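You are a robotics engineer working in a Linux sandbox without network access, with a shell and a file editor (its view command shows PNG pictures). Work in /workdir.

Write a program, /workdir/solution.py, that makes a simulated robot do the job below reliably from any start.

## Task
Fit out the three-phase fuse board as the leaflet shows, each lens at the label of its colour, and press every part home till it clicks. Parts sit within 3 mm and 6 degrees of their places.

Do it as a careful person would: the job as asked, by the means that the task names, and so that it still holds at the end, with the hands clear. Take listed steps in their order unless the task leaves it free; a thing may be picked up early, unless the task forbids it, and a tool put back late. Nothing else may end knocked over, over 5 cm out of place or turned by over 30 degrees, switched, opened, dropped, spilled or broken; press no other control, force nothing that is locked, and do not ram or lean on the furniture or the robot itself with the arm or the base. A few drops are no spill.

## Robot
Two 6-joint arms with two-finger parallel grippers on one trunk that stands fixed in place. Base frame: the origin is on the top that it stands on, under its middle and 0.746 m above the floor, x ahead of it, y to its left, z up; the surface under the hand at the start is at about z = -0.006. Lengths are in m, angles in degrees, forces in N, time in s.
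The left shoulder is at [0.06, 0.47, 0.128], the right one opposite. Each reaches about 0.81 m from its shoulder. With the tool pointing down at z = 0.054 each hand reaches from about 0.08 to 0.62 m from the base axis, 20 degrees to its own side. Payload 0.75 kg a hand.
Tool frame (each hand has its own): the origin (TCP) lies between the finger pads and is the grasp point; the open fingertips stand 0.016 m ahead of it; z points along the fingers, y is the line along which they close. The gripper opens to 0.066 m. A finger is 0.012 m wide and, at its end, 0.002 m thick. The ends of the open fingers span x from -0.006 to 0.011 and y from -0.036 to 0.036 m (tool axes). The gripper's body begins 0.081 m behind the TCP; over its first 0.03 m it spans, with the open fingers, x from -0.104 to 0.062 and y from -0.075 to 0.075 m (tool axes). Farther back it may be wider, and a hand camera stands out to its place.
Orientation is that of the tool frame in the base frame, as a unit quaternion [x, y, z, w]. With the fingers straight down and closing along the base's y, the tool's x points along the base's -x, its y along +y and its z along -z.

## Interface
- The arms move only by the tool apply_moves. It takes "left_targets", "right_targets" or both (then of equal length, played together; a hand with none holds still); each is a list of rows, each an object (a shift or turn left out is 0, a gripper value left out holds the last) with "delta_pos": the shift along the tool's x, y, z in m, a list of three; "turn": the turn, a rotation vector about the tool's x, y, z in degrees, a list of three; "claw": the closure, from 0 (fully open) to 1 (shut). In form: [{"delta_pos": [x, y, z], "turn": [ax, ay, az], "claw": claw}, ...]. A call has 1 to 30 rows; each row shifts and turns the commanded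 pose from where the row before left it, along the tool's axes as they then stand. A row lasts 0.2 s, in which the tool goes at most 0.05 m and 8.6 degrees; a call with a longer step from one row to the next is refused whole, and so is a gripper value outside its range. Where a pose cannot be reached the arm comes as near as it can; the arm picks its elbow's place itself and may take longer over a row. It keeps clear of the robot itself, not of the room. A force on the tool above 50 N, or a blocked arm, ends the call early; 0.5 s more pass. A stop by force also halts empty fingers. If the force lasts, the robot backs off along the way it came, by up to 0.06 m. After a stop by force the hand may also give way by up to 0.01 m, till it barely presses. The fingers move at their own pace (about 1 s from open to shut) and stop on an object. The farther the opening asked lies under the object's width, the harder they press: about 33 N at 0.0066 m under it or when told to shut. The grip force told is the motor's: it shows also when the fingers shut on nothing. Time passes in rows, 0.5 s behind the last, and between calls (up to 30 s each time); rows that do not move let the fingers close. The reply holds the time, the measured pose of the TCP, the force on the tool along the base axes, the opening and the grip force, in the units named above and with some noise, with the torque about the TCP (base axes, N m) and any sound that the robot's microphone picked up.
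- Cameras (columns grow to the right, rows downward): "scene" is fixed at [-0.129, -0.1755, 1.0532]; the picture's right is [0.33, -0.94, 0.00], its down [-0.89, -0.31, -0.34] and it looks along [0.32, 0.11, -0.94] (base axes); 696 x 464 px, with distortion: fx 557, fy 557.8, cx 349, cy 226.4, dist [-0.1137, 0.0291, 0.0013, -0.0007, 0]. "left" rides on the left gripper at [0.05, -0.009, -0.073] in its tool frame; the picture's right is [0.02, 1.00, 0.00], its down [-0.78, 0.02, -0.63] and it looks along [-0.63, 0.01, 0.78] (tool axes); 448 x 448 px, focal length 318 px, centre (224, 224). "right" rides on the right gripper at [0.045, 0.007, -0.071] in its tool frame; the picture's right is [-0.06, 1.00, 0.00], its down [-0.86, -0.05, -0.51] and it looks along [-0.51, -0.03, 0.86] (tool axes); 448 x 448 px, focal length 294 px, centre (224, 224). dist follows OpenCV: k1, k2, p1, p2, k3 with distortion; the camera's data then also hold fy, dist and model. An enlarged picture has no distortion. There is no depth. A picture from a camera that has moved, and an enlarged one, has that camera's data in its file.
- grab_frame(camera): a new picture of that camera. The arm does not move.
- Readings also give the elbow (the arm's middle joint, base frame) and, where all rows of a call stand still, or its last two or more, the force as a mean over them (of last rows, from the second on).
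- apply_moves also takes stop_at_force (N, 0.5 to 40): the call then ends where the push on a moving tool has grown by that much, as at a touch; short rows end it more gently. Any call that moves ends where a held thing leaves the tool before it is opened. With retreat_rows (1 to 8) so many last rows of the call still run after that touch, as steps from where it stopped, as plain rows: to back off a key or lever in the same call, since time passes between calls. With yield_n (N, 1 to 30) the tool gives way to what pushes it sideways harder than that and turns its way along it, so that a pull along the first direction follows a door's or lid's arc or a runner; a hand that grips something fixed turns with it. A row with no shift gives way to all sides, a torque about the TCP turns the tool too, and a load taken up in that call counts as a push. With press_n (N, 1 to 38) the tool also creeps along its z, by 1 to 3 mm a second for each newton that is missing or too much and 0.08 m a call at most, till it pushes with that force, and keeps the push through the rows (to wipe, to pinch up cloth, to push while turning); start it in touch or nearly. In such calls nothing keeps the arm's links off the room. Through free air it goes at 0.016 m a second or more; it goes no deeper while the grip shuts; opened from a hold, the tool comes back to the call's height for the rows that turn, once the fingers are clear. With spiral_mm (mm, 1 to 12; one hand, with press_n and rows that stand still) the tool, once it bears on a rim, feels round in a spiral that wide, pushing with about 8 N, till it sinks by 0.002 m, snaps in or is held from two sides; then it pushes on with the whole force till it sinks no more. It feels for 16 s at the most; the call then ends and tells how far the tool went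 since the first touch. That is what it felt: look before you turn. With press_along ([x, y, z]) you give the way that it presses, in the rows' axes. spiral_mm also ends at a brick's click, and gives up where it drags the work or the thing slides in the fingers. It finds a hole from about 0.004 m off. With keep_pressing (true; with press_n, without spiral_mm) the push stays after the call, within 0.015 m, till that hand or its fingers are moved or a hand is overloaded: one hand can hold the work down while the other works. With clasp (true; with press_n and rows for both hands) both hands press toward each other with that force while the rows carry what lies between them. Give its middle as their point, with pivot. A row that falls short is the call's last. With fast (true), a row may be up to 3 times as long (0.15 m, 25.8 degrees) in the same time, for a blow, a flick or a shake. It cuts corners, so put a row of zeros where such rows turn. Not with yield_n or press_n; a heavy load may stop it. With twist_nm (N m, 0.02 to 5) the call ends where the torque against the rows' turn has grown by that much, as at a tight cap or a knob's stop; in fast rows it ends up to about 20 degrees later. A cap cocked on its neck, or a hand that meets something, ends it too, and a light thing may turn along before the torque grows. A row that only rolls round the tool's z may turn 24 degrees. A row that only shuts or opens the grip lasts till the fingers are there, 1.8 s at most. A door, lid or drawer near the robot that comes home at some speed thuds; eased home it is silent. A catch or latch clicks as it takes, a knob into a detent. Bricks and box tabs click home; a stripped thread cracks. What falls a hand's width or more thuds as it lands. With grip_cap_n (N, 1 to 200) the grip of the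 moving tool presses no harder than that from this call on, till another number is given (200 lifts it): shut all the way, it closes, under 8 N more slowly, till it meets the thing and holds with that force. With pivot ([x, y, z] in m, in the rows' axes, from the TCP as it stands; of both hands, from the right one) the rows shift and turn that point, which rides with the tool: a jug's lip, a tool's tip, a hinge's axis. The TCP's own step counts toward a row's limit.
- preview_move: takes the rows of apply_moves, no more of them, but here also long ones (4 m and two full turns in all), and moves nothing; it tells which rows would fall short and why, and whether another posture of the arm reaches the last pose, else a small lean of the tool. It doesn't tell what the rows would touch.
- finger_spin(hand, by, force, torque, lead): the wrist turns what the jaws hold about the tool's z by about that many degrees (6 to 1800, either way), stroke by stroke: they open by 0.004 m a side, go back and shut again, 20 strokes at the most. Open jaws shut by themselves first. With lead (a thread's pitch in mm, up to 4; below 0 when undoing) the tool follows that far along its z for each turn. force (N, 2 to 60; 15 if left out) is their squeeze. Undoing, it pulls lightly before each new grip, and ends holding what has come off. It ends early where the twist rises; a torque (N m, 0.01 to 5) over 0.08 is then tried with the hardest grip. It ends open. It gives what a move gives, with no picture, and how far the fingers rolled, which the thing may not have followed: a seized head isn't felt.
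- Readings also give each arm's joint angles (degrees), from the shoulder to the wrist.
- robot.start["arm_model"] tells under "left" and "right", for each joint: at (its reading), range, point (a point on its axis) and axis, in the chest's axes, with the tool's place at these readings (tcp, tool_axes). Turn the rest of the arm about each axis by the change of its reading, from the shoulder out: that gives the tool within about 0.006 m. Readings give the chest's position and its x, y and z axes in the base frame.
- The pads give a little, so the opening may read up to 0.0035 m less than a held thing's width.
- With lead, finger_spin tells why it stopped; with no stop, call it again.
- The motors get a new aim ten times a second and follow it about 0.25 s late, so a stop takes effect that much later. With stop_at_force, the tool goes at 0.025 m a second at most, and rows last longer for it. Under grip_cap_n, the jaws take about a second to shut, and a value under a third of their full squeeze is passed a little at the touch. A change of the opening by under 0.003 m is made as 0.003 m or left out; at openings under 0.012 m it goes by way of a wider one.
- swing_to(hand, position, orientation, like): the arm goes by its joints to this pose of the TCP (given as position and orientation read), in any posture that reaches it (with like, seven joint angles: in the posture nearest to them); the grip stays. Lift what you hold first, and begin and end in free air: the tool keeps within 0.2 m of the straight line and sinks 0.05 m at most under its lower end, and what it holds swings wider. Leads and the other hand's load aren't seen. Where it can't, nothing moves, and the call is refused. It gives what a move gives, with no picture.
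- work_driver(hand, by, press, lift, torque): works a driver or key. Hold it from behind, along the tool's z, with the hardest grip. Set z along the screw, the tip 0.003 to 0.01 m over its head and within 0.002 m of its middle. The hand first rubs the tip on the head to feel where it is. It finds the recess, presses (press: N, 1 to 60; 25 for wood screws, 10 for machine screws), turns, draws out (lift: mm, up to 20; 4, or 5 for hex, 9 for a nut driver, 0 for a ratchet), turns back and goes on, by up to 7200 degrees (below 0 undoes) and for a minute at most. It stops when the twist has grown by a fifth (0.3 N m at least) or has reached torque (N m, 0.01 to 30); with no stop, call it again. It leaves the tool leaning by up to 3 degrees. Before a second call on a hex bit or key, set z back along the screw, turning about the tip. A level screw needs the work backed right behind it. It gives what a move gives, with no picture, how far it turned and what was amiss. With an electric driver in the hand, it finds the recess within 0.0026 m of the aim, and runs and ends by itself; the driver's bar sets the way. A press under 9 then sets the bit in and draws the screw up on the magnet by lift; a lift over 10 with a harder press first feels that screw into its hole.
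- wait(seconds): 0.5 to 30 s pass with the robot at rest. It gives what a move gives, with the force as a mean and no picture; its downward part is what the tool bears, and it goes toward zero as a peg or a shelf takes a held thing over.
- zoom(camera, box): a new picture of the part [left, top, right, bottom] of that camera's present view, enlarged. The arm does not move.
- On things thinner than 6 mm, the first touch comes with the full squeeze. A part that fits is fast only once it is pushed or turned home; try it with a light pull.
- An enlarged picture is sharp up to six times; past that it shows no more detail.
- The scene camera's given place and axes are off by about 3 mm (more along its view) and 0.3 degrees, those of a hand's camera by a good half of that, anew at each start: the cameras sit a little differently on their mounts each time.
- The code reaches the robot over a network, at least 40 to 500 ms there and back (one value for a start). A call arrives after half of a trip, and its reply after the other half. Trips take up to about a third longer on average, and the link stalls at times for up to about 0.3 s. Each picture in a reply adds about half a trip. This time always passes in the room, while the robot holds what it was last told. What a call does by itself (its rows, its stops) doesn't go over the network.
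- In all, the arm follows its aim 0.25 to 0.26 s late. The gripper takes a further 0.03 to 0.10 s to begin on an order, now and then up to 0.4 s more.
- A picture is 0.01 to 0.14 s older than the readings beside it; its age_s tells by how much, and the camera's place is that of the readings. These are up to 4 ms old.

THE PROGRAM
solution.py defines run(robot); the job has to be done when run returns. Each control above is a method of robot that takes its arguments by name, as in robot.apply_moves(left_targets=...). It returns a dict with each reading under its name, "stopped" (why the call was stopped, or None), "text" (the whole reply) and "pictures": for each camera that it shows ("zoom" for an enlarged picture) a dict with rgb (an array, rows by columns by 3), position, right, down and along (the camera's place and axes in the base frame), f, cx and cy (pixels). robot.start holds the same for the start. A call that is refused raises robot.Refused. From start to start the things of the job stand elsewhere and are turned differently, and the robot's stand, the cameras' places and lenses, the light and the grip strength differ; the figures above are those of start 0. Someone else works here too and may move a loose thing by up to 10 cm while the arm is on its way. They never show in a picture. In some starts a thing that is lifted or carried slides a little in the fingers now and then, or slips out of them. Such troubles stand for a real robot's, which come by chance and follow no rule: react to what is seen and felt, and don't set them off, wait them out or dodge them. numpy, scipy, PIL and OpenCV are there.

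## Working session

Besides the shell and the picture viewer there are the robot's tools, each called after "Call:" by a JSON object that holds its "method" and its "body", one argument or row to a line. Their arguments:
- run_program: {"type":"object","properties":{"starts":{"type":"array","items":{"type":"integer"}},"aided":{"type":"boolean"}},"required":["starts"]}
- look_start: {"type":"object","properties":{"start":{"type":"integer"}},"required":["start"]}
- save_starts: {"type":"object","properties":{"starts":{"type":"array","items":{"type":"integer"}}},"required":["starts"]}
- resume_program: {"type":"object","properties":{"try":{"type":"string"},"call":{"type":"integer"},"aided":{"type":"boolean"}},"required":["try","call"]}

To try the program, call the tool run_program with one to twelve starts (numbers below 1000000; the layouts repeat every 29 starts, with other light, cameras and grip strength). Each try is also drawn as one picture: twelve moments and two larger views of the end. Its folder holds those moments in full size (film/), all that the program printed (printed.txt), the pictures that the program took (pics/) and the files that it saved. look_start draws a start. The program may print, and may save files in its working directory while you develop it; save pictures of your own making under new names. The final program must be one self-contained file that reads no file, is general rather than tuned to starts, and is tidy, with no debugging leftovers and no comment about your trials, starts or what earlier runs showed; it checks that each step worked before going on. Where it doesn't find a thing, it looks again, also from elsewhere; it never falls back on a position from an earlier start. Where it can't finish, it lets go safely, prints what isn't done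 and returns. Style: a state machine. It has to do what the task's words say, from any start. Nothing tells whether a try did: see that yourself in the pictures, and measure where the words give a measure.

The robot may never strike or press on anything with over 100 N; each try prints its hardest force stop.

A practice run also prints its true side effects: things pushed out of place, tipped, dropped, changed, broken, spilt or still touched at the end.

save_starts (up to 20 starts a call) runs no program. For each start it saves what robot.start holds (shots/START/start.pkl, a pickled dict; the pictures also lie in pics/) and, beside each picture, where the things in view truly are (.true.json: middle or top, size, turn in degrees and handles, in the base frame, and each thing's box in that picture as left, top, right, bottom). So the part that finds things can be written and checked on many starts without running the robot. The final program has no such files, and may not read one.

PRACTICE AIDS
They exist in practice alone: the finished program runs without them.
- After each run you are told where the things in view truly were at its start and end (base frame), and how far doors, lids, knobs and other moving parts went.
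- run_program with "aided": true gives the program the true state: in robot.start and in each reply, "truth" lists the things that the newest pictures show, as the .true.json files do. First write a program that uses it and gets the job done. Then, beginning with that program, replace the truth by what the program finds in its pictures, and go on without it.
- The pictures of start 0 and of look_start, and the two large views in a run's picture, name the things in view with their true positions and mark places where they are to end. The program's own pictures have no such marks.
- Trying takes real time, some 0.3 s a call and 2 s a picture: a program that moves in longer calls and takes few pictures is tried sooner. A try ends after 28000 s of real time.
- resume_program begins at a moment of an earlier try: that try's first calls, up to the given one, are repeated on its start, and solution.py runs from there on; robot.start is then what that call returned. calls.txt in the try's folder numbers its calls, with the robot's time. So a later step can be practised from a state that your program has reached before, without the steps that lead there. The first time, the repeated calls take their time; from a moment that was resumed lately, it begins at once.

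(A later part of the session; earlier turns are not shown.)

```bash
cd /workdir && cat src/h_parts.py src/i_bench.py
```

```text
# ---------------------------------------------------------------- recognising parts

def lying(tilts, step=10, turns=360):
    """Rotations of a part that is tipped about its x by these angles and then turned every way."""
    return [rot(yaw * Z) @ rot(tilt * X) for tilt in tilts for yaw in range(0, turns, step)]


RESTS = {"base": lying((0, 180), turns=180) + lying((28, 90)) + [R @ rot(90 * Y) for R in lying((0,), 15)],
         "carrier": lying((0, 180), turns=180) + lying((43, 92, 112)),
         "lamp": lying((0,), turns=1) + lying((25,), 45) + lying((70, 135), 15),
         "lens": lying((0, 180), turns=1) + lying((30, 150), 45) + lying((100,), 30)}
LEVEL_RESTS = {"base": (0, 29, 90, 180), "carrier": (0, 43, 111, 180), "lamp": (0, 70, 135), "lens": (0, 180)}
ROUND = ("lamp", "lens")
COLOURS = ("red", "yellow", "blue")


def tints(rgb):
    """Red and blue against green, and brightness, on a logarithmic scale."""
    return np.log(rgb + 12) @ np.array([[1, 0, 1 / 3], [-1, -1, 1 / 3], [0, 1, 1 / 3]], np.float32)


def colourfulness(tint):
    """How red, how yellow and how blue a tint is."""
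    red, blue = tint[..., 0], tint[..., 1]
    return np.stack([red + np.minimum(blue, 0) / 2, -blue - np.maximum(red - 0.3, 0), (blue - red) * 0.8], -1)


def strangeness(view, grounds, reach):
    """From 0 to 1 for each pixel: how unlike it is to the grounds (masks) within reach pixels of it."""
    tint = tints(cv2.GaussianBlur(view.rgb, (0, 0), 1.0))
    nearest = np.full(view.covered.shape, np.inf, np.float32)
    for mask in grounds:
        samples = tint[(mask > 0) & (view.covered == 0)][::5]
        if len(samples) < 20:
            continue
        mean, weight = np.median(samples, 0), np.diag(np.array([0.05, 0.07, 0.4]) ** -2)
        for _ in range(3):
            distances = np.sum((samples - mean) @ weight * (samples - mean), 1)
            usual = samples[distances <= max(7, np.median(distances))]
            mean, weight = usual.mean(0), inv(np.cov(usual.T) + np.diag([0.015, 0.02, 0.1]) ** 2)
        distances = np.sqrt(np.sum((tint - mean) @ weight * (tint - mean), -1))
        nearest = np.where(cv2.distanceTransform(1 - mask, cv2.DIST_L2, 3) < reach, np.minimum(nearest, distances), nearest)
    return np.where(np.isfinite(nearest) & (view.covered == 0), np.clip((nearest - 2.5) / 1.5, 0, 1), 0).astype(np.float32)


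def surface(shape, T, view):
    """Pixels that show a shape, the material at each, and for how many pixels each stands."""
    v, u = np.nonzero(grown(view.silhouette(shape, T), -2) > view.covered)
    every = len(u) // 600 + 1
    pixels = np.c_[u, v][::every]
    eye = apply(inv(T), view.T[:3, 3])
    entries = shape.hits(eye, eye + view.rays(pixels) @ T[:3, :3])
    return pixels, np.array(shape.materials)[entries.argmin(0)], every


class Sighting(Fit):
    """A part as fitted in one picture.

    score (0 to 1) tells how well its edges and colours agree, evidence how much of the picture it explains.
    """

    def __init__(self, kind, shape, T, view, prior, expected=None):
        size = view.magnification(apply(T, shape.middle))
        super().__init__(shape, T, [view], prior, (max(6, 3.3 * size), max(4, 1.7 * size), 3), expected=expected)
        self.kind, self.colour, self.score, self.evidence = kind, None, 0.0, 0.0
        pixels, materials, every = surface(shape, self.T, view)
        body = ~np.isin(materials, (BRASS, STEEL))
        if body.sum() < 30:
            return
        tint = tints(view.rgb[pixels[:, 1], pixels[:, 0]])
        usual, vivid = np.median(tint[body], 0), colourfulness(tint)
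        if kind == "lens":
            self.colour = int(colourfulness(usual).argmax())
            right = vivid[:, self.colour] > max(0.4, 0.55 * colourfulness(usual).max())
        elif kind == "lamp":
            bright = np.percentile(tint[~body, 2], 80) if np.sum(~body) > 20 else np.log(120)
            right = (vivid.max(1) < 0.5) & (~body | (tint[:, 2] < bright - 0.3))
        else:
            white = (vivid.max(1) < 0.5) & (norm(tint[:, :2] - usual[:2]) < 0.22) & (usual[2] > np.log(70))
            right = np.where(body, white, tint[:, 1] < usual[1] - 0.1)
        agreement = np.mean(right * (0.4 + 0.6 * view.strange[pixels[:, 1], pixels[:, 0]]))
        self.score = self.support * min(1.0, 0.15 + agreement)
        self.evidence = self.seen / size * (self.support - 0.55) + len(pixels) * every / size ** 2 * (agreement - 0.6) / 15
        self.agreement = agreement


def guesses(kind, shape, view, spot, ground):
    """Poses in which a part may rest near a pixel, by the edges that its outline would meet."""
    k = min(1.0, 25 * MM / shape.radius / view.magnification(view.on_level(spot, ground)))
    reach, pad = 18, 30
    windows = np.lib.stride_tricks.sliding_window_view(
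        np.pad(edge_maps(view.rgb, k), ((0, 0), (pad, pad), (pad, pad))), (2 * reach + 1,) * 2, (1, 2))

    def resting(R, pixel):
        return pose(R, view.on_level(pixel, ground - np.min((shape.hull - shape.middle) @ R[2])) - R @ shape.middle)

    found, uncovered = [], np.zeros_like(view.covered)
    for R in RESTS[kind]:
        outline = Outline(shape, resting(R, spot), view, uncovered)
        if outline.share < 0.5:
            continue
        u, v = ((outline.pixels + 0.5) * k + pad - reach).astype(int).T
        ways = bearing(outline.across)
        darker, paler = (outline.length * np.where(unlikely, 0.6, 1) for unlikely in (outline.dark, outline.pale))
        score = np.maximum(windows[ways, v, u] * np.float32(darker)[:, None, None],
                           windows[ways - BEARINGS // 2, v, u] * np.float32(paler)[:, None, None]).sum(0)
        v, u = np.unravel_index(score.argmax(), score.shape)
        found.append((score[v, u] / outline.length.sum(), round(R[2, 2], 2), resting(R, spot + (np.array([u, v]) - reach) / k)))
    found.sort(key=lambda each: -each[0])
    tilts = [tilt for _, tilt, _ in found]
    return [T for rank, (score, tilt, T) in enumerate(found)
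            if (rank < 4 or tilts[:rank].count(tilt) < 2) and score > max(0.2, 0.65 * found[0][0])]


# ---------------------------------------------------------------- the table as it is known

class Bench:
    """The board with what is fitted to it, the things round it and the loose parts."""

    def __init__(self, arms, calibration):
        self.calibration = calibration
        self.stand = stand_shape([arm.kin.shoulder for arm in arms])
        self.leaflet = {side: shift([0.145, 0.3 * side, 0]) for side in SIDES}
        self.fitted, self.parts = [], []
        self.rebuild()

    def rebuild(self):
        """Makes the shapes and heights anew after the calibration or the board has changed."""
        self.T, self.scale = self.calibration.board, self.calibration.scale
        self.table = self.T @ shift(TABLE_LEVEL * self.scale * MM * Z)
        self.shapes, self.kit = part_shapes(self.scale), kit_shape(self.scale)
        self.board = board_shape(self.scale, self.fitted)
        level = self.table[2, 3]
        self.cards = [(leaflet_shape(side, margin=6), self.table @ corner) for side, corner in self.leaflet.items()]
        self.things = [(self.kit, self.T), (self.board, self.T), (self.stand, shift(level * Z)),
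                       (WALLS, self.table)] + self.cards
        self.fixed = Terrain(level, self.things)

    def grounds(self, view):
        """Masks of the board, the racks, the mat, the robot's stand and the table in a picture."""
        board, warmth = view.silhouette(self.board, self.T), tints(view.rgb) @ [1, -1, 0]
        racks = view.silhouette(self.kit, self.T, only=WOOD) > board | view.covered
        racks &= warmth > max(0.25, np.median(np.r_[warmth[racks], 0]))
        layers = [board, racks, view.silhouette(self.kit, self.T),
                  view.silhouette(self.stand, shift(self.table[2, 3] * Z)), view.silhouette(TABLE, self.table, -12)]
        hidden = np.maximum.accumulate([np.max([view.silhouette(*card) for card in self.cards], 0)] + layers)
        return [(layer > before).astype(np.uint8) for layer, before in zip(layers, hidden)]

    def find_leaflet(self, view, side):
        """Finds the corner of the leaflet on that side: the table's colour ends there."""
        mat, _, table = self.grounds(view)[2:]
        everywhere = view.silhouette(TABLE, self.table) > view.silhouette(self.kit, self.T, 8) | view.covered
        votes = (strangeness(view, [mat, table], view.size[0]) - 0.5) * everywhere
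        end = leaflet_shape(side)
        corner = self.leaflet[side]
        for steps in ([shift(y * side * Y) for y in np.arange(-0.2, 0.02, 0.005)],
                      [shift(x * X) for x in np.arange(-0.02, 0.05, 0.004)],
                      [pose(rot(a * Z), y * Y) for a in range(-6, 7, 2) for y in np.arange(-0.021, 0.022, 0.003)]):
            corner = max((corner @ step for step in steps), key=lambda T: np.sum(votes * view.silhouette(end, self.table @ T)))
        self.leaflet[side] = corner
        self.rebuild()

    def recognise(self, view, place):
        """The part that best explains what a picture shows at a place, or None."""
        spot, around = view.project(place), self.fixed.height(place + circle(0.014, 0, n=24), 4)
        found = []
        for kind, shape in self.shapes.items():
            for T in guesses(kind, shape, view, spot, around.mean()):
                sighting = Sighting(kind, shape, T, view, certainty(0.01, 3 if kind in ROUND else 8))
                propped = np.abs(angle(sighting.T[:3, 2], Z) - LEVEL_RESTS[kind]).min()
                sighting.evidence -= min(propped / 20, 1) * (5 if np.ptp(around) > 0.005 else 20)
                found.append(sighting)
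        self.found = sorted(found, key=lambda each: -each.evidence)
        return max(found, key=lambda each: each.evidence, default=None)

    def sightings(self, view):
        """All loose parts that a picture shows."""
        size = view.f / (view.T[2, 3] - self.table[2, 3]) * MM
        k = min(1.0, 0.75 / size)
        maps = edge_maps(cv2.resize(view.rgb, None, fx=k, fy=k, interpolation=cv2.INTER_AREA), 1)
        strange = strangeness(view, self.grounds(view), 10)
        strange[np.max([view.silhouette(*card, 3) for card in self.cards], 0) > 0] = 0
        for kind, column in self.fitted:
            strange[view.silhouette(self.shapes[kind], self.seat(kind, column), 6 * size) > 0] = 0
        self.strange = strange.copy()
        found = []
        for _ in range(16):
            blurred = cv2.GaussianBlur(strange, (0, 0), 6 * size)
            v, u = np.unravel_index(blurred.argmax(), blurred.shape)
            if blurred[v, u] < 0.55:
                break
            spot = np.array([u, v])
            on_board = self.fixed.height(view.on_level(spot, self.T[2, 3] + 0.012)) > self.T[2, 3] - 0.005
            ground = self.T[2, 3] if on_board else self.fixed.height(view.on_level(spot, self.table[2, 3] + 0.03), 8)
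            best = self.recognise(view, spot, min(ground, self.T[2, 3]), maps, k)
            cv2.circle(strange, (u, v), int(14 * size), 0, -1)
            if best and best.score > 0.5:
                best.strange = self.strange[best.pixels[:, 1], best.pixels[:, 0]].mean()
                found.append(best)
                if best.score > 0.7:
                    strange[view.silhouette(self.shapes[best.kind], best.T, 4 * size) > 0] = 0
        return found
```

```bash
cd /workdir && cat dev.py exp/common.py exp/e6.py exp/t_rec.py exp/two.sh
```

```text
import glob as _g
from tools import montage, ortho, json, pickle, os, glob
for _f in sorted(_g.glob('/workdir/src/*.py')): exec(compile(open(_f).read(),_f,'exec'))
np.set_printoptions(precision=4,suppress=True,linewidth=200)
def draw(view,items,k=1,im=None):
    if im is None:
        im=np.ascontiguousarray(np.clip(view.rgb,0,255).astype(np.uint8)[...,::-1])
        im=cv2.resize(im,None,fx=k,fy=k,interpolation=cv2.INTER_CUBIC)
    for it in items:
        shape,T=it[:2]; col=it[2] if len(it)>2 else (255,0,255)
        idx,_=shape.outline(apply(inv(T),view.T[:3,3]))
        W=apply(T,shape.point[idx]); W=W[(W-view.T[:3,3])@view.T[:3,2]>0.01]
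        for u,v in (view.project(W)+0.5)*k-0.5:
            if abs(u)<5000 and abs(v)<5000: cv2.circle(im,(int(u*8),int(v*8)),6,col,-1,cv2.LINE_AA,3)
    return im
KIND={'porcelain fuse base':'base','panel lamp body':'lamp','porcelain fuse carrier':'carrier','lamp lens':'lens'}
def loadpic(f):
    p=json.load(open(f[:-4]+'.json')); p={k:(np.array(v) if isinstance(v,list) else v) for k,v in p.items()}; p['rgb']=cv2.imread(f)[...,::-1]; return p
from stats import things
def undist(p):
    K=np.array([[p['f'],0,p['cx']-0.5],[0,p['fy'],p['cy']-0.5],[0,0,1]]); K2=K.copy(); K2[1,1]=p['f']
    q=dict(p); q['rgb']=cv2.undistort(p['rgb'],K,np.array(p['dist']),None,K2); return q
def trueboard(st):
    for k in (st,st%29,st%29+29):
        if not os.path.exists(f'/workdir/shots/{k}'): continue
        T=things(k); b=[t for t in T if 'three' in t['name']][0]; kit=[t for t in T if 'kit' in t['name']]
        s=kit[0]['size'][0]/0.76 if kit else b['size'][0]/0.24
        return pose(rot([0,0,b['yaw']+90]),[*b['centre'][:2],b['centre'][2]+0.020*s]),s
class _R: pass
def survey(st,run='011'):
    d=f'/workdir/runs/{run}_start{st}'; L=pickle.load(open(d+'/log.pkl','rb')); r=_R(); r.start=L['start']
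    arms=[Arm(r,'left'),Arm(r,'right')]; cal=Calibration(arms,np.eye(4),1); cal.state=L['state']
    for a in arms: a.errors=cal.errors(cal.state,a)
    V=[]
    for e,f in zip(L['views'],sorted(glob.glob(d+'/pics/*.png'))[3:]):
        a=arms[e['side']=='right']
        v=View(loadpic(f),a.camera_pose(e['q'])); v.arm=a; v.q=e['q']; v.tag=e['tag']; v.n=e['n']; v.truth=e['truth']
        v.covered=v.silhouette(finger_shape(e['opening']),a.true_pose(v.q),v.f/40); V.append(v)
    tr=[]
    for T in [L['start']['truth']]+[v.truth for v in V]:
        for t in T:
            if not any(o['name']==t['name'] and np.allclose(o['centre'],t['centre'],atol=0.004) for o in tr): tr.append(t)
    return cal,V,tr
def zoomed(st):
    cal,V,tr=survey(st); b=Bench(cal.arms,cal); parts=[t for t in tr if t['name'] in KIND]
    for v in V:
        if v.tag!='zoom': wide=v; continue
        t=min(parts,key=lambda t:norm(v.project(np.array(t['centre']))-224)); v.wide=wide
        yield b,v,t,KIND[t['name']]
import pickle, time
np.set_printoptions(precision=2,suppress=True,linewidth=200)
KIND={'porcelain fuse base':'base','panel lamp body':'lamp','porcelain fuse carrier':'carrier','lamp lens':'lens'}
NP=[0]
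def show(view,items,tag=''):
    im=np.ascontiguousarray(np.clip(view.rgb,0,255).astype(np.uint8)[...,::-1])
    for shape,T in items:
        idx,_=shape.outline(apply(inv(T),view.T[:3,3]))
        W=apply(T,shape.point[idx]); W=W[(W-view.T[:3,3])@view.T[:3,2]>0.01]
        for u,v in view.project(W):
            if abs(u)<5000 and abs(v)<5000: cv2.circle(im,(int(u*8),int(v*8)),5,(255,0,255),-1,cv2.LINE_AA,3)
    cv2.imwrite(f'v{NP[0]:03d}_{tag}.jpg',im); NP[0]+=1
class Spy:
    def __init__(s,r): s.r=r; s.start=r.start; s.Refused=r.Refused; s.n=0; s.truth=r.start.get('truth'); s.log=[]; s.clock=0
    def __getattr__(s,name):
        def call(**kw):
            s.n+=1; r=getattr(s.r,name)(**kw); s.truth=r.get('truth'); s.clock=r.get('clock',s.clock)
            s.log.append((name,kw,{k:v for k,v in r.items() if k!='pictures'}))
            x=[l for l in r['text'].split('\n') if not l.startswith(('left_','right_','chest','clock','left joints','right joints','taken','stops so far')) and 'times; it has' not in l]
            if x or r['stopped']: print('   [',s.n,name,r['stopped'],x,']')
            return r
        return call
def room(B,s):
    level=B[2,3]+TABLE_LEVEL*s*MM
    K=B@shift([0,0,TABLE_LEVEL*s*MM])
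    leaf=Shape([(frustum((0,148,380,-290,290),(290,350,380,-290,290)),WHITE),(block(200,1800,0,900,490),WHITE)]+[(block(1200,200,0,900,0,830*k),WHITE) for k in SIDES],spacing=500)
    stand=Shape([(lathe([(58,0),(58,30)]),BLACK),(lathe([(25,0),(25,600)]),BLACK)]+[x for k in SIDES for x in ((block(330,220,0,22,0,470*k),BLACK),(lathe([(70,0),(55,170)],60,470*k),BLACK))],spacing=500)
    return Terrain(level,[(kit_shape(s),B),(board_shape(s),B),(leaf,K),(stand,shift([0,0,level]))])
def run(robot):
    robot=Spy(robot); arms=[Arm(robot,'left'),Arm(robot,'right')]; views=[]; moves=[]
    def look(a,tag,box=None):
        v=a.look(box); views.append(dict(n=robot.n,side=a.side,q=v.q,opening=a.opening,tag=tag,box=box,truth=robot.truth)); return v
    def go(a,q,ter):
        t=robot.clock; ok=a.glide(clear_path(a,q,ter,np.zeros((0,3))),rest=1); print('go',a.side,ok,round(robot.clock-t,1),q,a.q-q)
        moves.append((a.side,a.aim.copy(),a.q.copy(),a.force,a.reply[a.side+'_torque']))
        if not a.aim_known: a.swing(q)
    for a in arms: a.swing(a.home)
    s=0.96; B=shift([0.34,0,0.049]); ter=room(shift([0.30,0,0.049]),s); board=board_shape(s)
    a=arms[0]; go(a,viewpoint(a,B[:3,3],0.36,ter)[0],ter); v=look(a,'find')
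    t=time.process_time()
    fits=[Fit(board,C,[v],certainty(0.02,4),(10,5,3)) for y in np.arange(-0.2,0.21,0.1) for C in coarse_poses(board,shift([0,y,0])@B,v,v.covered,50,15,0.05,2)]
    f=max(fits,key=lambda f:f.support); print('find',[round(f.support,2) for f in fits],time.process_time()-t); show(v,[(board,f.T)],'find')
    cal=Calibration(arms,pose(f.T[:3,:3],[*f.T[:2,3],0.049]),s); print(cal.learn(v,f,s),cal.surprise)
    for a in arms:
        sg=np.sign(a.kin.shoulder[1]); ter=room(cal.board,cal.scale)
        for k,(d,way) in enumerate(((0.3,[0.5,0,-1]),(0.2,[0.1,-0.6*sg,-1]),(0.2,[-0.2,0,-1]))):
            go(a,viewpoint(a,cal.board[:3,3]+[0,sg*0.02,0],d,ter,np.array(way))[0],ter); v=look(a,'cal'); s=cal.scale; board=board_shape(s)
            f=max((Fit(board,T,[v],certainty(0.02,4),(12,6,3)) for T in coarse_poses(board,cal.board,v,v.covered,45,6,0.04)),key=lambda f:f.support)
            ok=cal.learn(v,f,s); print('cal',a.side,round(f.support,2),ok,round(cal.surprise,1),cal.state[:3]/MM,cal.state[3].round(2),round(cal.scale,4),a.errors[:6])
        for k,P in enumerate([apply(cal.board,np.array([0.13,0.24*sg,-0.04])),[0.24,0.38*sg,0.01],[0.17,0.12*sg,0.01],[0.45,0.47*sg,0.01]]):
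            go(a,viewpoint(a,np.array(P),0.33,ter)[0],ter); v=look(a,'survey'); tr=robot.truth
            show(v,[(board,cal.board),(kit_shape(cal.scale),cal.board)],'survey')
            for t in tr:
                if t['name'] in KIND:
                    p=np.array(t['centre']); u=v.project(p); r=0.06*v.f/((p-v.T[:3,3])@v.T[:3,2])
                    if v.free(u[None],v.covered)[0] and norm(p[:2]-P[:2])<0.17:
                        u=np.clip(u,r+1,446-r); look(a,'zoom',[*(u-r),*(u+r)])
        go(a,a.home,ter)
    pickle.dump(dict(views=views,state=cal.state,moves=moves,start=robot.start),open('log.pkl','wb'))
    print('clock',robot.clock); print(' '*3000)
import sys,time; sys.path.insert(0,'/workdir')
from dev import *
np.set_printoptions(precision=0); rng=np.random.default_rng(0)
ims=[];LB=[]; good={}; t0=time.time(); n=0
for st in map(int,sys.argv[2:]):
    for b,v,t,kind in zoomed(st):
        w=v.wide; S=strangeness(w,b.grounds(w),10); v.strange=sample(S,w.project(w.T[:3,3]+v.rays(np.moveaxis(np.mgrid[:448,:448][::-1],0,-1))))
        p=np.array(t['centre'])+b.T[:3,3]-trueboard(st)[0][:3,3]; f=b.recognise(v,p+[*rng.uniform(-1,1,2)*b.shapes[kind].radius*0.3,0]); n+=1
        if f is None: print(st,'none'); continue
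        c=apply(f.T,b.shapes[f.kind].middle); tilt=angle(f.T[:3,2],Z); ok=norm(c-p)<0.016 and kind==f.kind and abs(tilt-t['tilt'])<8
        if ok: good.setdefault(kind,[]).append((f.score,f.evidence,abs(tilt-t['tilt']),(c-p)[2]/MM))
        if not ok or f.score<0.7:
            print(st,'low' if ok else 'WRONG',f.kind,f'{f.score:.2f} ag{f.agreement:.2f} sh{f.share:.2f} t{tilt:.0f}',kind,t['tilt'],'ev',[(g.kind[:2],int(angle(g.T[:3,2],Z)),int(g.evidence)) for g in b.found[:3]])
            ims.append(cv2.resize(draw(v,[(b.shapes[f.kind],f.T)]),(224,224),interpolation=cv2.INTER_AREA)); LB.append(f'{st} {f.score:.2f}')
np.set_printoptions(precision=2)
for k,g in good.items(): print(k,len(g),np.percentile(g,[5,50,95],axis=0).T.round(2).tolist())
print(n,(time.time()-t0)/n)
pickle.dump((ims,LB),open(sys.argv[1],'wb'))
export OMP_NUM_THREADS=1 OPENBLAS_NUM_THREADS=1
python3 $1 tmp/a.pkl $2 > tmp/a.txt 2>&1 & python3 $1 tmp/b.pkl $3 > tmp/b.txt 2>&1; wait; tail -n 25 tmp/a.txt tmp/b.txt | cut -c1-170
python3 -c "
from tools import *
a,b=(pickle.load(open(f'tmp/{k}.pkl','rb')) for k in 'ab'); montage((a[0]+b[0])[:28],7,'tmp/m.png',labels=a[1]+b[1])"
```

View /workdir/start0/pics/000_scene.png

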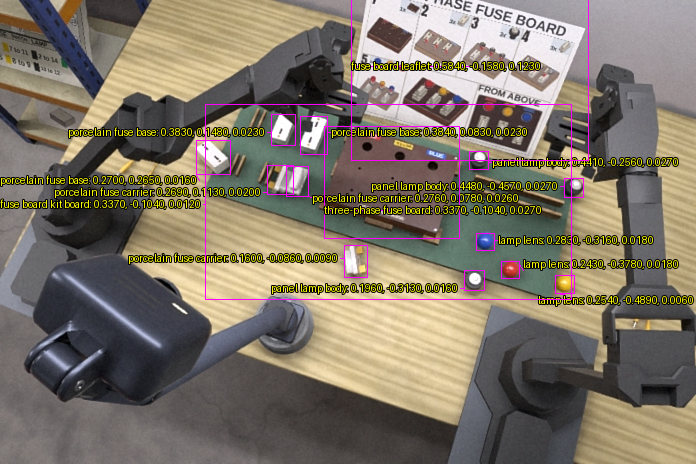

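```bash
cd /workdir && cat stats.py tools.py && ls runs shots exp tmp | head -150 && cat shots/0/pics/*scene*.true.json | head -c 2500
```

```text
from tools import *
import sys
def things(i):
    out=[]
    for c in ['scene','left','right']:
        for t in json.load(open(f'shots/{i}/pics/000_{c}.true.json'))['things']:
            if not any(o['name']==t['name'] and np.allclose(o['centre'],t['centre'],atol=0.002) for o in out): out.append(t)
    return out
if __name__=='__main__':
  for i in sorted(int(x) for x in os.listdir('shots')):
    T=things(i)
    b=[t for t in T if t['name']=='three-phase fuse board'][0]
    s=f"{i:3d} brd {b['centre'][0]:.2f},{b['centre'][1]:+.2f} y{b['yaw']:.0f} s{b['size'][0]/0.23:.3f} "
    for n,k in [('porcelain fuse base','B'),('panel lamp body','L'),('porcelain fuse carrier','C'),('lamp lens','N')]:
        s+=' '+k+':'+','.join(str(t['tilt']) for t in T if t['name']==n)
    c=json.load(open(f'shots/{i}/pics/000_scene.json'))
    print(s, np.round(c['position'],2), c['f'])
import numpy as np, cv2, json, pickle, glob, os
from PIL import Image
def montage(files, cols, out, crop=None, scale=1.0, labels=None):
    ims=[]
    for i,f in enumerate(files):
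        im=cv2.imread(f) if isinstance(f,str) else f.copy()
        if crop: im=im[crop[1]:crop[3],crop[0]:crop[2]]
        if scale!=1: im=cv2.resize(im,None,fx=scale,fy=scale,interpolation=cv2.INTER_CUBIC if scale>1 else cv2.INTER_AREA)
        im=np.ascontiguousarray(im)
        if labels: cv2.putText(im,str(labels[i]),(3,14),cv2.FONT_HERSHEY_SIMPLEX,0.5,(255,0,255),1,cv2.LINE_AA)
        ims.append(im)
    h=max(i.shape[0] for i in ims); w=max(i.shape[1] for i in ims)
    rows=(len(ims)+cols-1)//cols
    M=np.zeros((rows*h,cols*w,3),np.uint8)
    for k,im in enumerate(ims):
        r,c=divmod(k,cols); M[r*h:r*h+im.shape[0],c*w:c*w+im.shape[1]]=im
    cv2.imwrite(out,M)
exec(open('/workdir/exp/lib0.py').read())
def ortho(p,O,U,V,ur,vr,res,grid=10,label=True):
    """picture p resampled on plane O+u*U+v*V; u right, v up, in mm"""
    us=np.arange(ur[0],ur[1],res); vs=np.arange(vr[1],vr[0],-res)
    X=O+us[None,:,None]*U/1000+vs[:,None,None]*V/1000
    uv=proj(p,X).astype(np.float32)-0.5
    im=cv2.remap(np.ascontiguousarray(p['rgb'][...,::-1]),uv[0],uv[1],cv2.INTER_CUBIC)
    if grid:
        ov=im.copy()
        for u in range(int(np.ceil(ur[0]/grid))*grid,int(ur[1]),grid):
            x=int(round((u-ur[0])/res)); cv2.line(ov,(x,0),(x,im.shape[0]),(255,255,0),1)
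            cv2.putText(im,str(u),(x+1,10),0,0.33,(0,255,255),1);cv2.putText(ov,str(u),(x+1,10),0,0.33,(0,255,255),1)
        for v in range(int(np.ceil(vr[0]/grid))*grid,int(vr[1]),grid):
            y=int(round((vr[1]-v)/res)); cv2.line(ov,(0,y),(im.shape[1],y),(255,255,0),1)
            cv2.putText(im,str(v),(0,y-1),0,0.33,(0,255,255),1);cv2.putText(ov,str(v),(0,y-1),0,0.33,(0,255,255),1)
        im=cv2.addWeighted(im,0.75,ov,0.25,0)
    return im
exp:
cal.py
cal2.py
common.py
e1.py
e2.py
e3.py
e4.py
e5.py
e6.py
fing.py
fr.py
geo.py
geo2.py
kit.py
lib0.py
t_det.py
t_rec.py
two.sh

runs:
003_start2
004_start12
005_start9
006_start1
006_start23
007_start1
007_start23
008_start3
008_start4
008_start5
009_start4
009_start5
010_start0
011_start12
011_start14
011_start16
011_start19
011_start20
011_start21
011_start22
011_start28
011_start31
011_start34
011_start35
011_start4

shots:
0
1
10
11
12
13
14
15
16
17
18
19
2
20
21
22
23
24
25
26
27
28
29
3
30
31
32
33
34
35
36
37
38
39
4
5
6
7
8
9

tmp:
a.pkl
a.png
a.txt
b.pkl
b.png
b.txt
cal.pkl
fingT.pkl
geoT.pkl
list.txt
m.png
m1.png
m2.png
m3.png
{"time_s": 0.0, "things": [{"name": "porcelain fuse base", "centre": [0.27, 0.265, 0.016], "size": [0.034, 0.075, 0.032], "yaw": 151.0, "tilt": 15, "foot_top_z": [-0.01, 0.042], "box": [196, 140, 230, 174]}, {"name": "porcelain fuse base", "centre": [0.383, 0.148, 0.023], "size": [0.034, 0.075, 0.032], "yaw": -89.0, "tilt": 0, "foot_top_z": [0.008, 0.039], "box": [271, 114, 295, 145]}, {"name": "porcelain fuse base", "centre": [0.384, 0.083, 0.023], "size": [0.034, 0.075, 0.032], "yaw": -89.0, "tilt": 0, "foot_top_z": [0.008, 0.039], "box": [300, 116, 327, 154]}, {"name": "panel lamp body", "centre": [0.441, -0.256, 0.027], "size": [0.036, 0.036, 0.043], "yaw": 14.0, "tilt": 0, "foot_top_z":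 [0.006, 0.049], "box": [469, 151, 488, 169]}, {"name": "panel lamp body", "centre": [0.448, -0.457, 0.027], "size": [0.036, 0.036, 0.043], "yaw": 22.0, "tilt": 0, "foot_top_z": [0.006, 0.049], "box": [564, 178, 583, 197]}, {"name": "panel lamp body", "centre": [0.196, -0.313, 0.016], "size": [0.036, 0.036, 0.043], "yaw": -99.0, "tilt": 0, "foot_top_z": [-0.006, 0.037], "box": [464, 270, 484, 290]}, {"name": "porcelain fuse carrier", "centre": [0.16, -0.086, 0.009], "size": [0.029, 0.057, 0.037], "yaw": 117.0, "tilt": 111, "foot_top_z": [-0.011, 0.029], "box": [344, 245, 367, 277]}, {"name": "porcelain fuse carrier", "centre": [0.269, 0.113, 0.02], "size": [0.029, 0.057, 0.037], "yaw": 91.0, "tilt": 111, "foot_top_z": [0.0, 0.04], "box": [267, 165, 293, 194]}, {"name": "porcelain fuse carrier", "centre": [0.276, 0.078, 0.026], "size": [0.029, 0.057, 0.037], "yaw": -89.0, "tilt": 0, "foot_top_z": [0.008, 0.045], "box": [286, 166, 308, 196]}, {"name": "lamp lens", "centre": [0.243, -0.378, 0.018], "size": [0.032, 0.032, 0.024], "yaw": 43.0, "tilt": 0, "foot_top_z": [0.006, 0.029], "box": [501, 261, 519, 278]}, {"name": "lamp lens", "centre": [0.254, -0.489, 0.006], "size": [0.032, 0.032, 0.024], "yaw": -155.0, "tilt": 0, "foot_top_z": [-0.006, 0.018], "box": [555, 275, 574, 293]}, {"name": "lamp lens", "centre": [0.283, -0.316, 0.018], "size": [0.032, 0.032, 0.024], "yaw": 94.0, "tilt": 0, "foot_top_z": [0.006, 0.029], "box": [476, 233, 494, 250]}, {"name": "three-phase fuse board", "centre": [0.337, -0.104, 0.027], "size": [0.229, 0.172, 0.042], "yaw": -89.0, "tilt": 0, "foot_top_z": [0.006, 0.048], "box": [324, 126, 459, 238]}, {"name": "fuse board kit board", "centre": [0.337, -0.104, 0.012], "size": [0.726, 0.258, 0.036], "yaw": -89.0, "tilt": 0, "foot_top_z": [-0.006
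```

```bash
cd /workdir && python3 stats.py | cut -c1-100; cat exp/e5.py | head -80
```

```text
  0 brd 0.34,-0.10 y-89 s0.996  B:15,0,0 L:0,0,0 C:111,111,0 N:0,0,0 [-0.13 -0.18  1.05] 557.0
  1 brd 0.34,+0.03 y-89 s1.043  B:0,29,0 L:0,0 C:111,180,111 N:0,0,0 [-0.26 -0.45  0.72] 516.1
  2 brd 0.32,-0.06 y-94 s0.974  B:16,0,29 L:0,0,0 C:111,111,0 N:0,0,0 [ 0.05 -0.26  1.04] 443.7
  3 brd 0.34,+0.10 y-89 s0.987  B:14,29 L:5,0,0 C:111,111,111 N:0,0,0 [-0.45  0.9   1.49] 589.0
  4 brd 0.35,-0.05 y-88 s1.009  B:0,0,0 L:6,0,5 C:111,111,0 N:0,180,0 [-0.29  1.09  1.3 ] 577.4
  5 brd 0.34,-0.06 y-81 s1.009  B:0,0,0 L:5,0,0 C:91,180,0 N:0,0,0 [-0.31  0.36  0.81] 581.6
  6 brd 0.33,-0.14 y-93 s1.004  B:15,0,29 L:0,0,0 C:111,111,111 N:0,0,0 [-0.26  0.93  1.39] 566.0
  7 brd 0.32,-0.13 y-89 s0.983  B:29,34,29 L:0,0,0 C:111,114,0 N:0,0,0 [-0.3   0.73  1.5 ] 571.7
  8 brd 0.34,-0.04 y-91 s1.004  B:3,29,0 L:0,0,0 C:111,111 N:0,0,0 [-0.59  1.62  1.38] 566.0
  9 brd 0.35,+0.12 y-90 s1.017  B:0,29,0 L:0,0,0 C:111,111,0 N:0,0,0 [-0.31 -0.48  0.87] 594.9
 10 brd 0.33,+0.08 y-88 s1.026  B:0,30,0 L:5,0,4 C:111,111,0 N:0,0 [0.01 0.01 1.07] 552.0
 11 brd 0.35,-0.11 y-84 s0.978  B:35,29,0 L:0,0,0 C:111,111,111 N:0,0,0 [-0.58  0.87  1.21] 583.2
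 12 brd 0.37,-0.14 y-83 s0.983  B:90,0,29 L:0,0,0 C:111,102,0 N:0,0,0 [-0.27  0.41  0.63] 556.6
 13 brd 0.33,-0.01 y-89 s1.022  B:23,15,6 L:0,0,0 C:111,180,111 N:0,0,0 [-0.2  -0.51  0.8 ] 564.4
 14 brd 0.36,-0.07 y-94 s1.043  B:29,90,0 L:0,70,0 C:114,180,111 N:0,0,0 [0.01 0.5  0.93] 437.4
 15 brd 0.34,-0.02 y-97 s1.039  B:90,0,0 L:0,0,0 C:111,111,91 N:0,0,0 [-0.53  1.07  1.07] 583.2
 16 brd 0.32,-0.16 y-95 s0.965  B:29,29,29 L:0,0,70 C:114,111,0 N:0,0,0 [-0.08 -0.72  0.8 ] 444.1
 17 brd 0.34,+0.04 y-84 s1.039  B:17,0,4 L:0,0,0 C:180,0,0 N:0,0 [-0.22 -0.61  1.17] 589.0
 18 brd 0.34,+0.01 y-90 s1.022  B:0,24,29 L:0,0,0 C:111,111,111 N:0,31,0 [-0.44  0.74  0.97] 594.9
 19 brd 0.31,-0.03 y-94 s1.013  B:29,24,3 L:0,0,0 C:111,43,111 N:0,0,0 [-0.32  1.13  1.27] 566.0
 20 brd 0.34,-0.11 y-93 s1.004  B:90,29,29 L:0,0,0 C:111,111,0 N:0,0,0 [-0.42  0.92  1.37] 566.0
 21 brd 0.34,+0.04 y-98 s0.987  B:0,0,0 L:0,69 C:111,110,0 N:0,180,0 [-0.22  1.16  1.34] 577.4
 22 brd 0.32,-0.03 y-92 s1.026  B:29,29,29 L:0,0,0 C:110,103,0 N:27,0,0 [-0.06  0.45  0.91] 519.3
 23 brd 0.35,-0.02 y-85 s1.009  B:23,33,0 L:0,0,0 C:120,180,0 N:0,0,0 [-0.06 -0.08  1.05] 546.7
 24 brd 0.35,-0.02 y-95 s1.009  B:21,18,4 L:0,5,0 C:113,0 N:0,0,0 [-0.03  0.6   0.8 ] 501.9
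 25 brd 0.34,+0.05 y-85 s1.013  B:23,24,0 L:5,0,70 C:111,111,0 N:0,0 [-0.03 -0.13  1.06] 491.6
 26 brd 0.31,+0.09 y-88 s0.987  B:90,0,29 L:0,0,0 C:0,180,92 N:0,0,0 [-0.57  1.23  1.1 ] 577.4
 27 brd 0.33,-0.00 y-90 s0.970  B:13,22,0 L:0,0,5 C:111,111,0 N:0,0,0 [-0.81  1.04  1.04] 554.9
 28 brd 0.32,-0.05 y-95 s0.970  B:22,0,0 L:0,0,5 C:111,111,0 N:0,154,0 [-0.32  1.03  1.36] 600.9
 29 brd 0.34,-0.10 y-89 s0.996  B:14,0,0 L:0,0,0 C:114,43,0 N:0,0,0 [-0.36  0.47  0.65] 583.2
 30 brd 0.34,+0.03 y-89 s1.043  B:0,29,0 L:0,0,0 C:111,180,111 N:0,0,0 [-0.03  0.66  0.78] 461.2
 31 brd 0.32,-0.06 y-94 s0.974  B:16,0,29 L:0,0,0 C:111,111,0 N:0,0,0 [-0.01 -0.04  1.05] 583.2
 32 brd 0.34,+0.10 y-89 s0.987  B:15,15,29 L:5,0,0 C:111,111,111 N:0,0,0 [-0.32  0.47  0.84] 589.0
 33 brd 0.35,-0.05 y-88 s1.009  B:0,0,0 L:6,0,5 C:111,101,0 N:0,0 [ 0.04 -0.19  1.1 ] 450.7
 34 brd 0.34,-0.06 y-81 s1.009  B:0,0,0 L:5,0,0 C:91,111,0 N:0,0,0 [ 0.02 -0.04  1.09] 560.4
 35 brd 0.33,-0.14 y-93 s1.004  B:15,0,29 L:0,0,0 C:43,43,111 N:0,0,0 [-0.06  0.59  1.21] 577.4
 36 brd 0.32,-0.13 y-89 s0.983  B:29,33,29 L:0,0,0 C:111,180,0 N:0,0,0 [-0.33  0.84  0.78] 566.0
 37 brd 0.34,-0.04 y-91 s1.004  B:3,90,0 L:0,0,0 C:111,43,111 N:0,0,0 [-0.7   1.43  1.54] 583.2
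 38 brd 0.35,+0.12 y-90 s1.017  B:0,29,0 L:0,0,0 C:103,111,0 N:24,0,0 [-0.43  1.01  1.5 ] 560.4
 39 brd 0.33,+0.08 y-88 s1.026  B:0,24,0 L:5,0,5 C:114,111,0 N:0,0,0 [-0.54  1.17  1.2 ] 577.4
def run(robot):
    lab=Lab(robot); s=lab.s; done=[]
    def insert(a,kind,H,seat,depth,off=(0,0),spiral=None):
        S=lab.cal.board@seat
        a.swing(a.joints(S@shift([0,0,0.07])@inv(H))[0]); a.line(S@shift([0,0,depth+0.008])@inv(H),rest=1)
        for k in range(2):
            H,S=lab.measure(a,kind,H,seat,done); lab.settle(a,S@shift([*off,depth+0.003])@inv(H),4)
        H,S=lab.measure(a,kind,H,seat,done)
        def rel(): r=inv(S)@a.T@H; print('   rel',r[:3,3]/MM,rotvec(r),a.force,a.opening)
        if spiral is None:
            for k in range(8):
                J=a.kin.jacobian(a.q); a.send([a.aim+np.degrees(np.linalg.solve(J,[0,0,-0.003 if k<5 else -0.008,0,0,0]))],rest=1); rel()
            H,S=lab.measure(a,kind,H,seat,done)
            a.send([],rest=10,press_n=30); rel()
        else:
            a.send([],rest=10,press_n=30,spiral_mm=spiral); rel()
        H,S=lab.measure(a,kind,H,seat,done)
        a.send([],opening=a.opening+0.014,rest=3); rel()
        a.aim=a.q-a.lag(a.q,np.array([0,1,0,0,0,0])); T=shift([0,0,0.08])@a.T; a.line(T,rest=1); print('up',difference(a.T,T)[:3]/MM)
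        done.append((kind,seat)); v=a.look(); show(v,[(lab.shapes[kind],S)],'after')
        print([t for t in lab.robot.truth if KIND.get(t['name'])==kind and norm(np.array(t['centre'][:2])-S[:2,3])<0.03],S[:3,3]/MM)
    a=lab.L; lab.calibrate(a)
    def start(kind,p,yaw=None):
        t=lab.near(kind,p); R=rot([0,0,t['yaw']+90 if yaw is None else yaw]); return pose(R,t['centre']-R@lab.shapes[kind].middle)
    def grasp(z,R=DOWN): return pose(R,[0,0,z*s*MM])@shift([-0.0027,0,-0.017])
    H=lab.pick(a,'base',start('base',[0.384,0.083]),grasp(10),0.036*s)
    insert(a,'base',H,shift(np.array([FUSE_ROW,72,0])*s*MM),0.009*s)
    H=lab.pick(a,'carrier',start('carrier',[0.276,0.078]),grasp(13.5),0.018*s)
    insert(a,'carrier',H,shift(np.array([FUSE_ROW,72,24])*s*MM),0.013*s,(0.0015,0.002),4)
    lab.park(a); a=lab.R; lab.calibrate(a)
    H=lab.pick(a,'lamp',start('lamp',[0.448,-0.457],0),grasp(3),0.038*s,0.5)
    insert(a,'lamp',H,pose(rot(40*Z),np.array([LAMP_ROW,-72,0])*s*MM),0.024*s)
    H=lab.pick(a,'lens',start('lens',[0.283,-0.316],30),grasp(5),0.033*s,0.5)
    insert(a,'lens',H,pose(rot(40*Z),np.array([LAMP_ROW,-72,9])*s*MM),0.012*s)
    print(' '*3000)
```

```bash
cd /workdir && cut -c1-260 runs/010_start0/printed.txt | sed -n 5,95p
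```

```text
settle 0 [-0.06 -0.68 -0.01] [-0.14 -0.08  0.23]
fit base 0.98 [-0.24 -0.03 -0.33] [-0.24 -0.05  0.  ]
settle 0 [ 0.04 -0.61 -0.26] [-0.41 -0.17  0.16]
opening 33.5 34.38947368421052 32.7
opening 33.5
fit base 0.87 [0.34 1.66 1.07] [-0.37 -0.18 -0.26]
meas sup 0.97 0.79 887 board [ 1.05  0.34 -1.76] [-0.14  0.61 -0.25] REL [-1.58 -0.65 18.39] [-0.04 -0.75  0.28] F [ 10.1 -20.1   1.1]
settle 3 [-0.04  0.88  2.6 ] [-0.03 -0.1   0.08]
meas sup 0.97 0.8 945 board [ 1.22 -0.29 -3.1 ] [-0.12 -0.07  0.02] REL [-0.08 -0.02 10.42] [ 0.08  0.77 -0.3 ] F [-1.3  2.7 -0.8]
settle 3 [-0.16 -0.24  1.13] [-0.2   0.06  0.04]
meas sup 0.97 0.79 946 board [ 0.81  0.38 -1.94] [-0.09  0.66 -0.27] REL [ 0.08 -0.48  8.87] [ 0.1  -0.83  0.2 ] F [  7.  -11.6  -0.9]
   rel [ 0.56 -1.33  8.37] [-0.19 -0.9   0.23] [  9.4 -16.6  -0.2] 0.0335
   rel [ 0.5  -1.11  5.01] [ 0.04 -0.9   0.1 ] [  9.8 -17.8   1. ] 0.0335
   rel [ 0.3  -0.53  0.71] [ 0.16 -0.78  0.17] [ 10.3 -18.8   0.1] 0.0335
   rel [ 0.28 -0.67  0.69] [-0.19 -1.01  0.13] [  9.5 -18.2   2. ] 0.0335
   rel [ 0.17 -0.86  0.55] [-0.42 -1.    0.12] [ 5.9 -9.5  1.2] 0.0335
   rel [ 0.07 -1.    0.44] [-0.53 -1.    0.11] [ 5.9 -9.5  8.6] 0.0335
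   rel [ 0.29 -0.95  0.2 ] [-1.12 -1.33  0.27] [ 4.  -7.9 13.4] 0.0335
   rel [ 0.56 -1.09  0.06] [-1.69 -1.55  0.22] [ 1.6 -3.2 17.6] 0.0335
meas sup 0.96 0.8 1006 board [ 0.87  0.06 -2.32] [ 0.07  0.58 -0.22] REL [ 0.41 -0.77  0.11] [-1.45 -1.3   0.21] F [ 1.6 -3.2 17.6]
   [ 43 apply_moves None ['heard: snap'] ]
   rel [ 0.8  -1.35 -0.74] [-1.99 -1.62  0.14] [ 0.   1.4 33.3] 0.0338
meas sup 0.94 0.81 1007 board [ 1.08 -0.38 -2.5 ] [ 0.08  0.58 -0.26] REL [ 0.19 -0.7  -0.74] [-0.12 -0.48  0.21] F [ 0.   1.4 33.3]
   rel [ 1.29 -7.38 -6.97] [-1.36 -1.16 -0.  ] [ 2.1 -3.3 22.7] 0.0483
up [ -1.34   2.03 -28.48]
[{'name': 'porcelain fuse base', 'centre': [0.309, -0.036, 0.055], 'size': [0.034, 0.075, 0.032], 'yaw': -89.0, 'tilt': 0, 'foot_top_z': [0.039, 0.071]}] [314.72 -29.34  46.58]
fit carrier 0.97 [ 4.03  5.47 -0.79] [ 0.16 -0.28  0.74]
settle 0 [-0.38 -0.26  0.34] [ 0.1  -0.09 -0.04]
fit carrier 0.92 [-0.3   0.18 -0.56] [ 0.05  0.26 -0.02]
settle 0 [-0.47  0.02 -0.05] [ 0.08  0.17 -0.11]
opening 16.5 17.19473684210526 33.8
opening 16.5
fit carrier 0.9 [-0.25  1.15  0.37] [ 0.14 -0.17 -0.09]
meas sup 0.84 0.73 659 board [ 1.79 -1.24 -2.96] [-0.11 -0.03  0.1 ] REL [-2.89  1.49 20.83] [ 0.32 -0.08 -0.18] F [  9.9 -21.5   1.8]
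settle 3 [-0.32 -0.45  2.04] [-0.06  0.01 -0.07]
meas sup 0.92 0.68 673 board [ 1.89 -1.18 -3.02] [-0.08 -0.01  0.13] REL [ 1.79  2.48 13.43] [-0.02 -0.04 -0.03] F [-8.7 18.2 -4. ]
settle 3 [0.37 0.59 0.01] [ 0.24 -0.23  0.09]
meas sup 0.89 0.7 692 board [ 1.97 -1.25 -2.89] [-0.08 -0.01  0.11] REL [ 1.04  1.3  15.24] [-0.09  0.05 -0.03] F [  6.4 -12.2  -2.1]
   [ 70 apply_moves stopped in row 10 (left hand): it sank and bears again, or is held from two sides; the commanded pose is now the measured one ['the left tool went since the first touch: [-0.0023, 0.0016, -0.0128]', 'heard: snap', 'stopped in row 10 (left h
   rel [ 0.53 -0.41  0.57] [-3.08 -1.65 -0.72] [-7.3 13.3 -4.2] 0.0167
meas sup 0.69 0.74 783 board [ 1.83 -0.95 -3.17] [-0.04 -0.15  0.02] REL [-0.75  0.69  2.08] [ 0.67  1.78 -0.29] F [-7.3 13.3 -4.2]
   rel [-1.67  1.58  2.53] [ 0.97  1.99 -0.32] [-7.  13.2 -2.3] 0.0308
up [-0.14  0.85  4.02]
[{'name': 'porcelain fuse carrier', 'centre': [0.309, -0.036, 0.077], 'size': [0.029, 0.057, 0.037], 'yaw': -89.0, 'tilt': 0, 'foot_top_z': [0.058, 0.096]}] [315.07 -30.04  68.34]
cal right 0.91 True 4.3 [ 342.96 -100.3    47.68] 1.73 0.9905 [ 0.33  0.15 -0.05 -2.09 -2.03 -0.4 ]
cal right 0.7 True 2.1 [ 341.77 -101.46   47.76] 1.3 0.9897 [ 0.53  0.15 -0.1  -1.95 -1.65  0.25]
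cal right 0.89 True 5.0 [ 342.98 -101.17   48.01] 1.37 0.9901 [ 0.63  0.16 -0.08 -2.33 -1.85  0.3 ]
fit lamp 0.89 [ 7.82 -0.89 -3.45] [0.03 0.03 0.14]
settle 1 [ 0.15 -0.51 -0.4 ] [0.19 0.02 0.14]
fit lamp 0.86 [-0.78  0.33 -0.13] [0.02 0.07 0.2 ]
settle 0 [-0.36 -0.   -0.5 ] [0.23 0.05 0.35]
opening 34.8 36.3 32.5
opening 34.8
fit lamp 0.88 [ 0.15 -0.79  0.25] [-0.13 -0.14  0.01]
meas sup 0.78 0.71 727 board [-0.01 -1.62 -2.58] [-0.31  0.17 -0.25] REL [ 1.03  1.11 32.79] [-0.17 -0.2   0.26] F [0.1 1.5 3.3]
settle 3 [ 0.21  0.18 -0.09] [ 0.16 -0.08 -0.04]
meas sup 0.79 0.72 747 board [ 0.02 -1.69 -2.85] [-0.33  0.13 -0.38] REL [-0.42  0.08 26.19] [0.17 0.38 0.2 ] F [-2.1 -2.2 -4.7]
settle 0 [ 0.24  0.17 -0.25] [ 0.12 -0.4  -0.2 ]
meas sup 0.81 0.73 752 board [ 0.05 -1.69 -2.77] [-0.33  0.05 -0.34] REL [-0.47  0.08 26.04] [0.16 0.5  0.17] F [-2.1 -2.2 -4.7]
   rel [ 0.52  0.24 25.83] [0.14 0.35 0.23] [-2.3 -1.8 -1.6] 0.0348
   rel [ 2.93 -0.14 25.89] [ 0.12 -0.37  0.24] [0.3 1.1 1.1] 0.0348
   rel [ 4.26  0.04 25.83] [ 0.12 -0.74  0.25] [1.9 3.  2.2] 0.0348
   rel [ 4.86  0.24 24.44] [ 0.08 -0.85  0.26] [0.8 1.5 3.6] 0.0348
   rel [ 4.13  0.31 21.54] [ 0.16 -0.99  0.29] [0.3 1.8 5.4] 0.0348
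   rel [ 5.36  0.15 21.6 ] [ 0.18 -1.61  0.16] [ 0.5  0.5 16. ] 0.0348
   rel [ 7.68  0.61 21.41] [ 0.22 -2.84  0.34] [-0.4 -0.1 22. ] 0.0348
   rel [ 9.69  0.5  21.11] [ 0.17 -3.67  0.36] [-0.1 -0.3 30.9] 0.0348
meas sup 0.69 0.69 828 board [ 0.22 -1.58 -2.94] [-0.77 -0.01  0.27] REL [ 8.    0.18 21.07] [-0.07 -0.96 -0.31] F [-0.1 -0.3 30.9]
   rel [ 9.92  0.28 20.56] [-0.03 -1.44 -0.21] [-0.9 -0.7 34.4] 0.0348
meas sup 0.68 0.68 799 board [-0.01 -1.38 -2.64] [-0.77  0.09  0.42] REL [ 9.27  0.02 20.92] [-0.49 -0.88 -0.2 ] F [-0.9 -0.7 34.4]
   rel [ 3.48  0.54 -2.52] [-0.52  1.85 -0.17] [-2.  -0.1  9.8] 0.0486
up [-1.95 -1.61 -5.13]
[{'name': 'panel lamp body', 'centre': [0.395, -0.166, 0.069], 'size': [0.036, 0.036, 0.043], 'yaw': 63.0, 'tilt': 0, 'foot_top_z': [0.048, 0.091]}] [ 394.76 -169.74   46.19]
fit lens 0.0 [0. 0. 0.] [ 0.  0. -0.]
settle 0 [ 0.04 -0.08  0.19] [ 0.21 -0.11  0.11]
fit lens 0.01 [-1.53  0.17 -0.36] [-0.   -0.   -0.02]
settle 2 [0.13 0.19 0.52] [-0.04 -0.06 -0.02]
opening 0.0 31.523684210526316 26.1
opening 0.0
fit lens 0.0 [0. 0. 0.] [0. 0. 0.]
meas sup 0.88 0.67 696 board [ 0.74 -1.07 -2.48] [ 0.   -0.07 -0.43] REL [ 4.37  1.95 29.05] [ 0.79 -1.47  0.54] F [ 1.4  1.5 15.4]
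settle 3 [ -1.86  -3.72 -14.43] [-1.3   1.42 -0.16]
meas sup 0.91 0.7 698 board [ 0.8  -1.14 -2.51] [ 0.01 -0.11 -0.46] REL [ 4.74  2.03 28.23] [ 0.84 -2.56 -0.01] F [ 0.1  2.1 18.9]
settle 3 [ -0.64  -2.98 -13.49] [-1.12  1.06  0.15]
meas sup 0.87 0.69 676 board [ 0.85 -1.23 -2.69] [-0.02 -0.06 -0.43] REL [ 3.57  2.09 27.36] [-0.04 -1.63 -0.12] F [-4.5 -2.5 14.9]
   rel [ 4.91  2.17 27.42] [-0.08 -1.87 -0.02] [-3.4 -1.6 21.3] 0.0
   rel [ 6.4   2.14 27.4 ] [-0.12 -2.34  0.  ] [-1.3  1.  22.9] 0.0
   rel [ 6.4   2.14 27.4 ] [-0.12 -2.34  0.  ] [-1.8 -0.8 26.2] 0.0
   rel [ 6.5   2.17 27.33] [-0.09 -2.59  0.01] [ 0.1  0.9 31.3] 0.0
   rel [ 6.55  2.2  27.34] [-0.02 -2.74  0.01] [-1.   0.9 35. ] 0.0
   rel [ 9.4   2.22 27.44] [-0.08 -3.94 -0.05] [-0.7  1.6 41.9] 0.0
```

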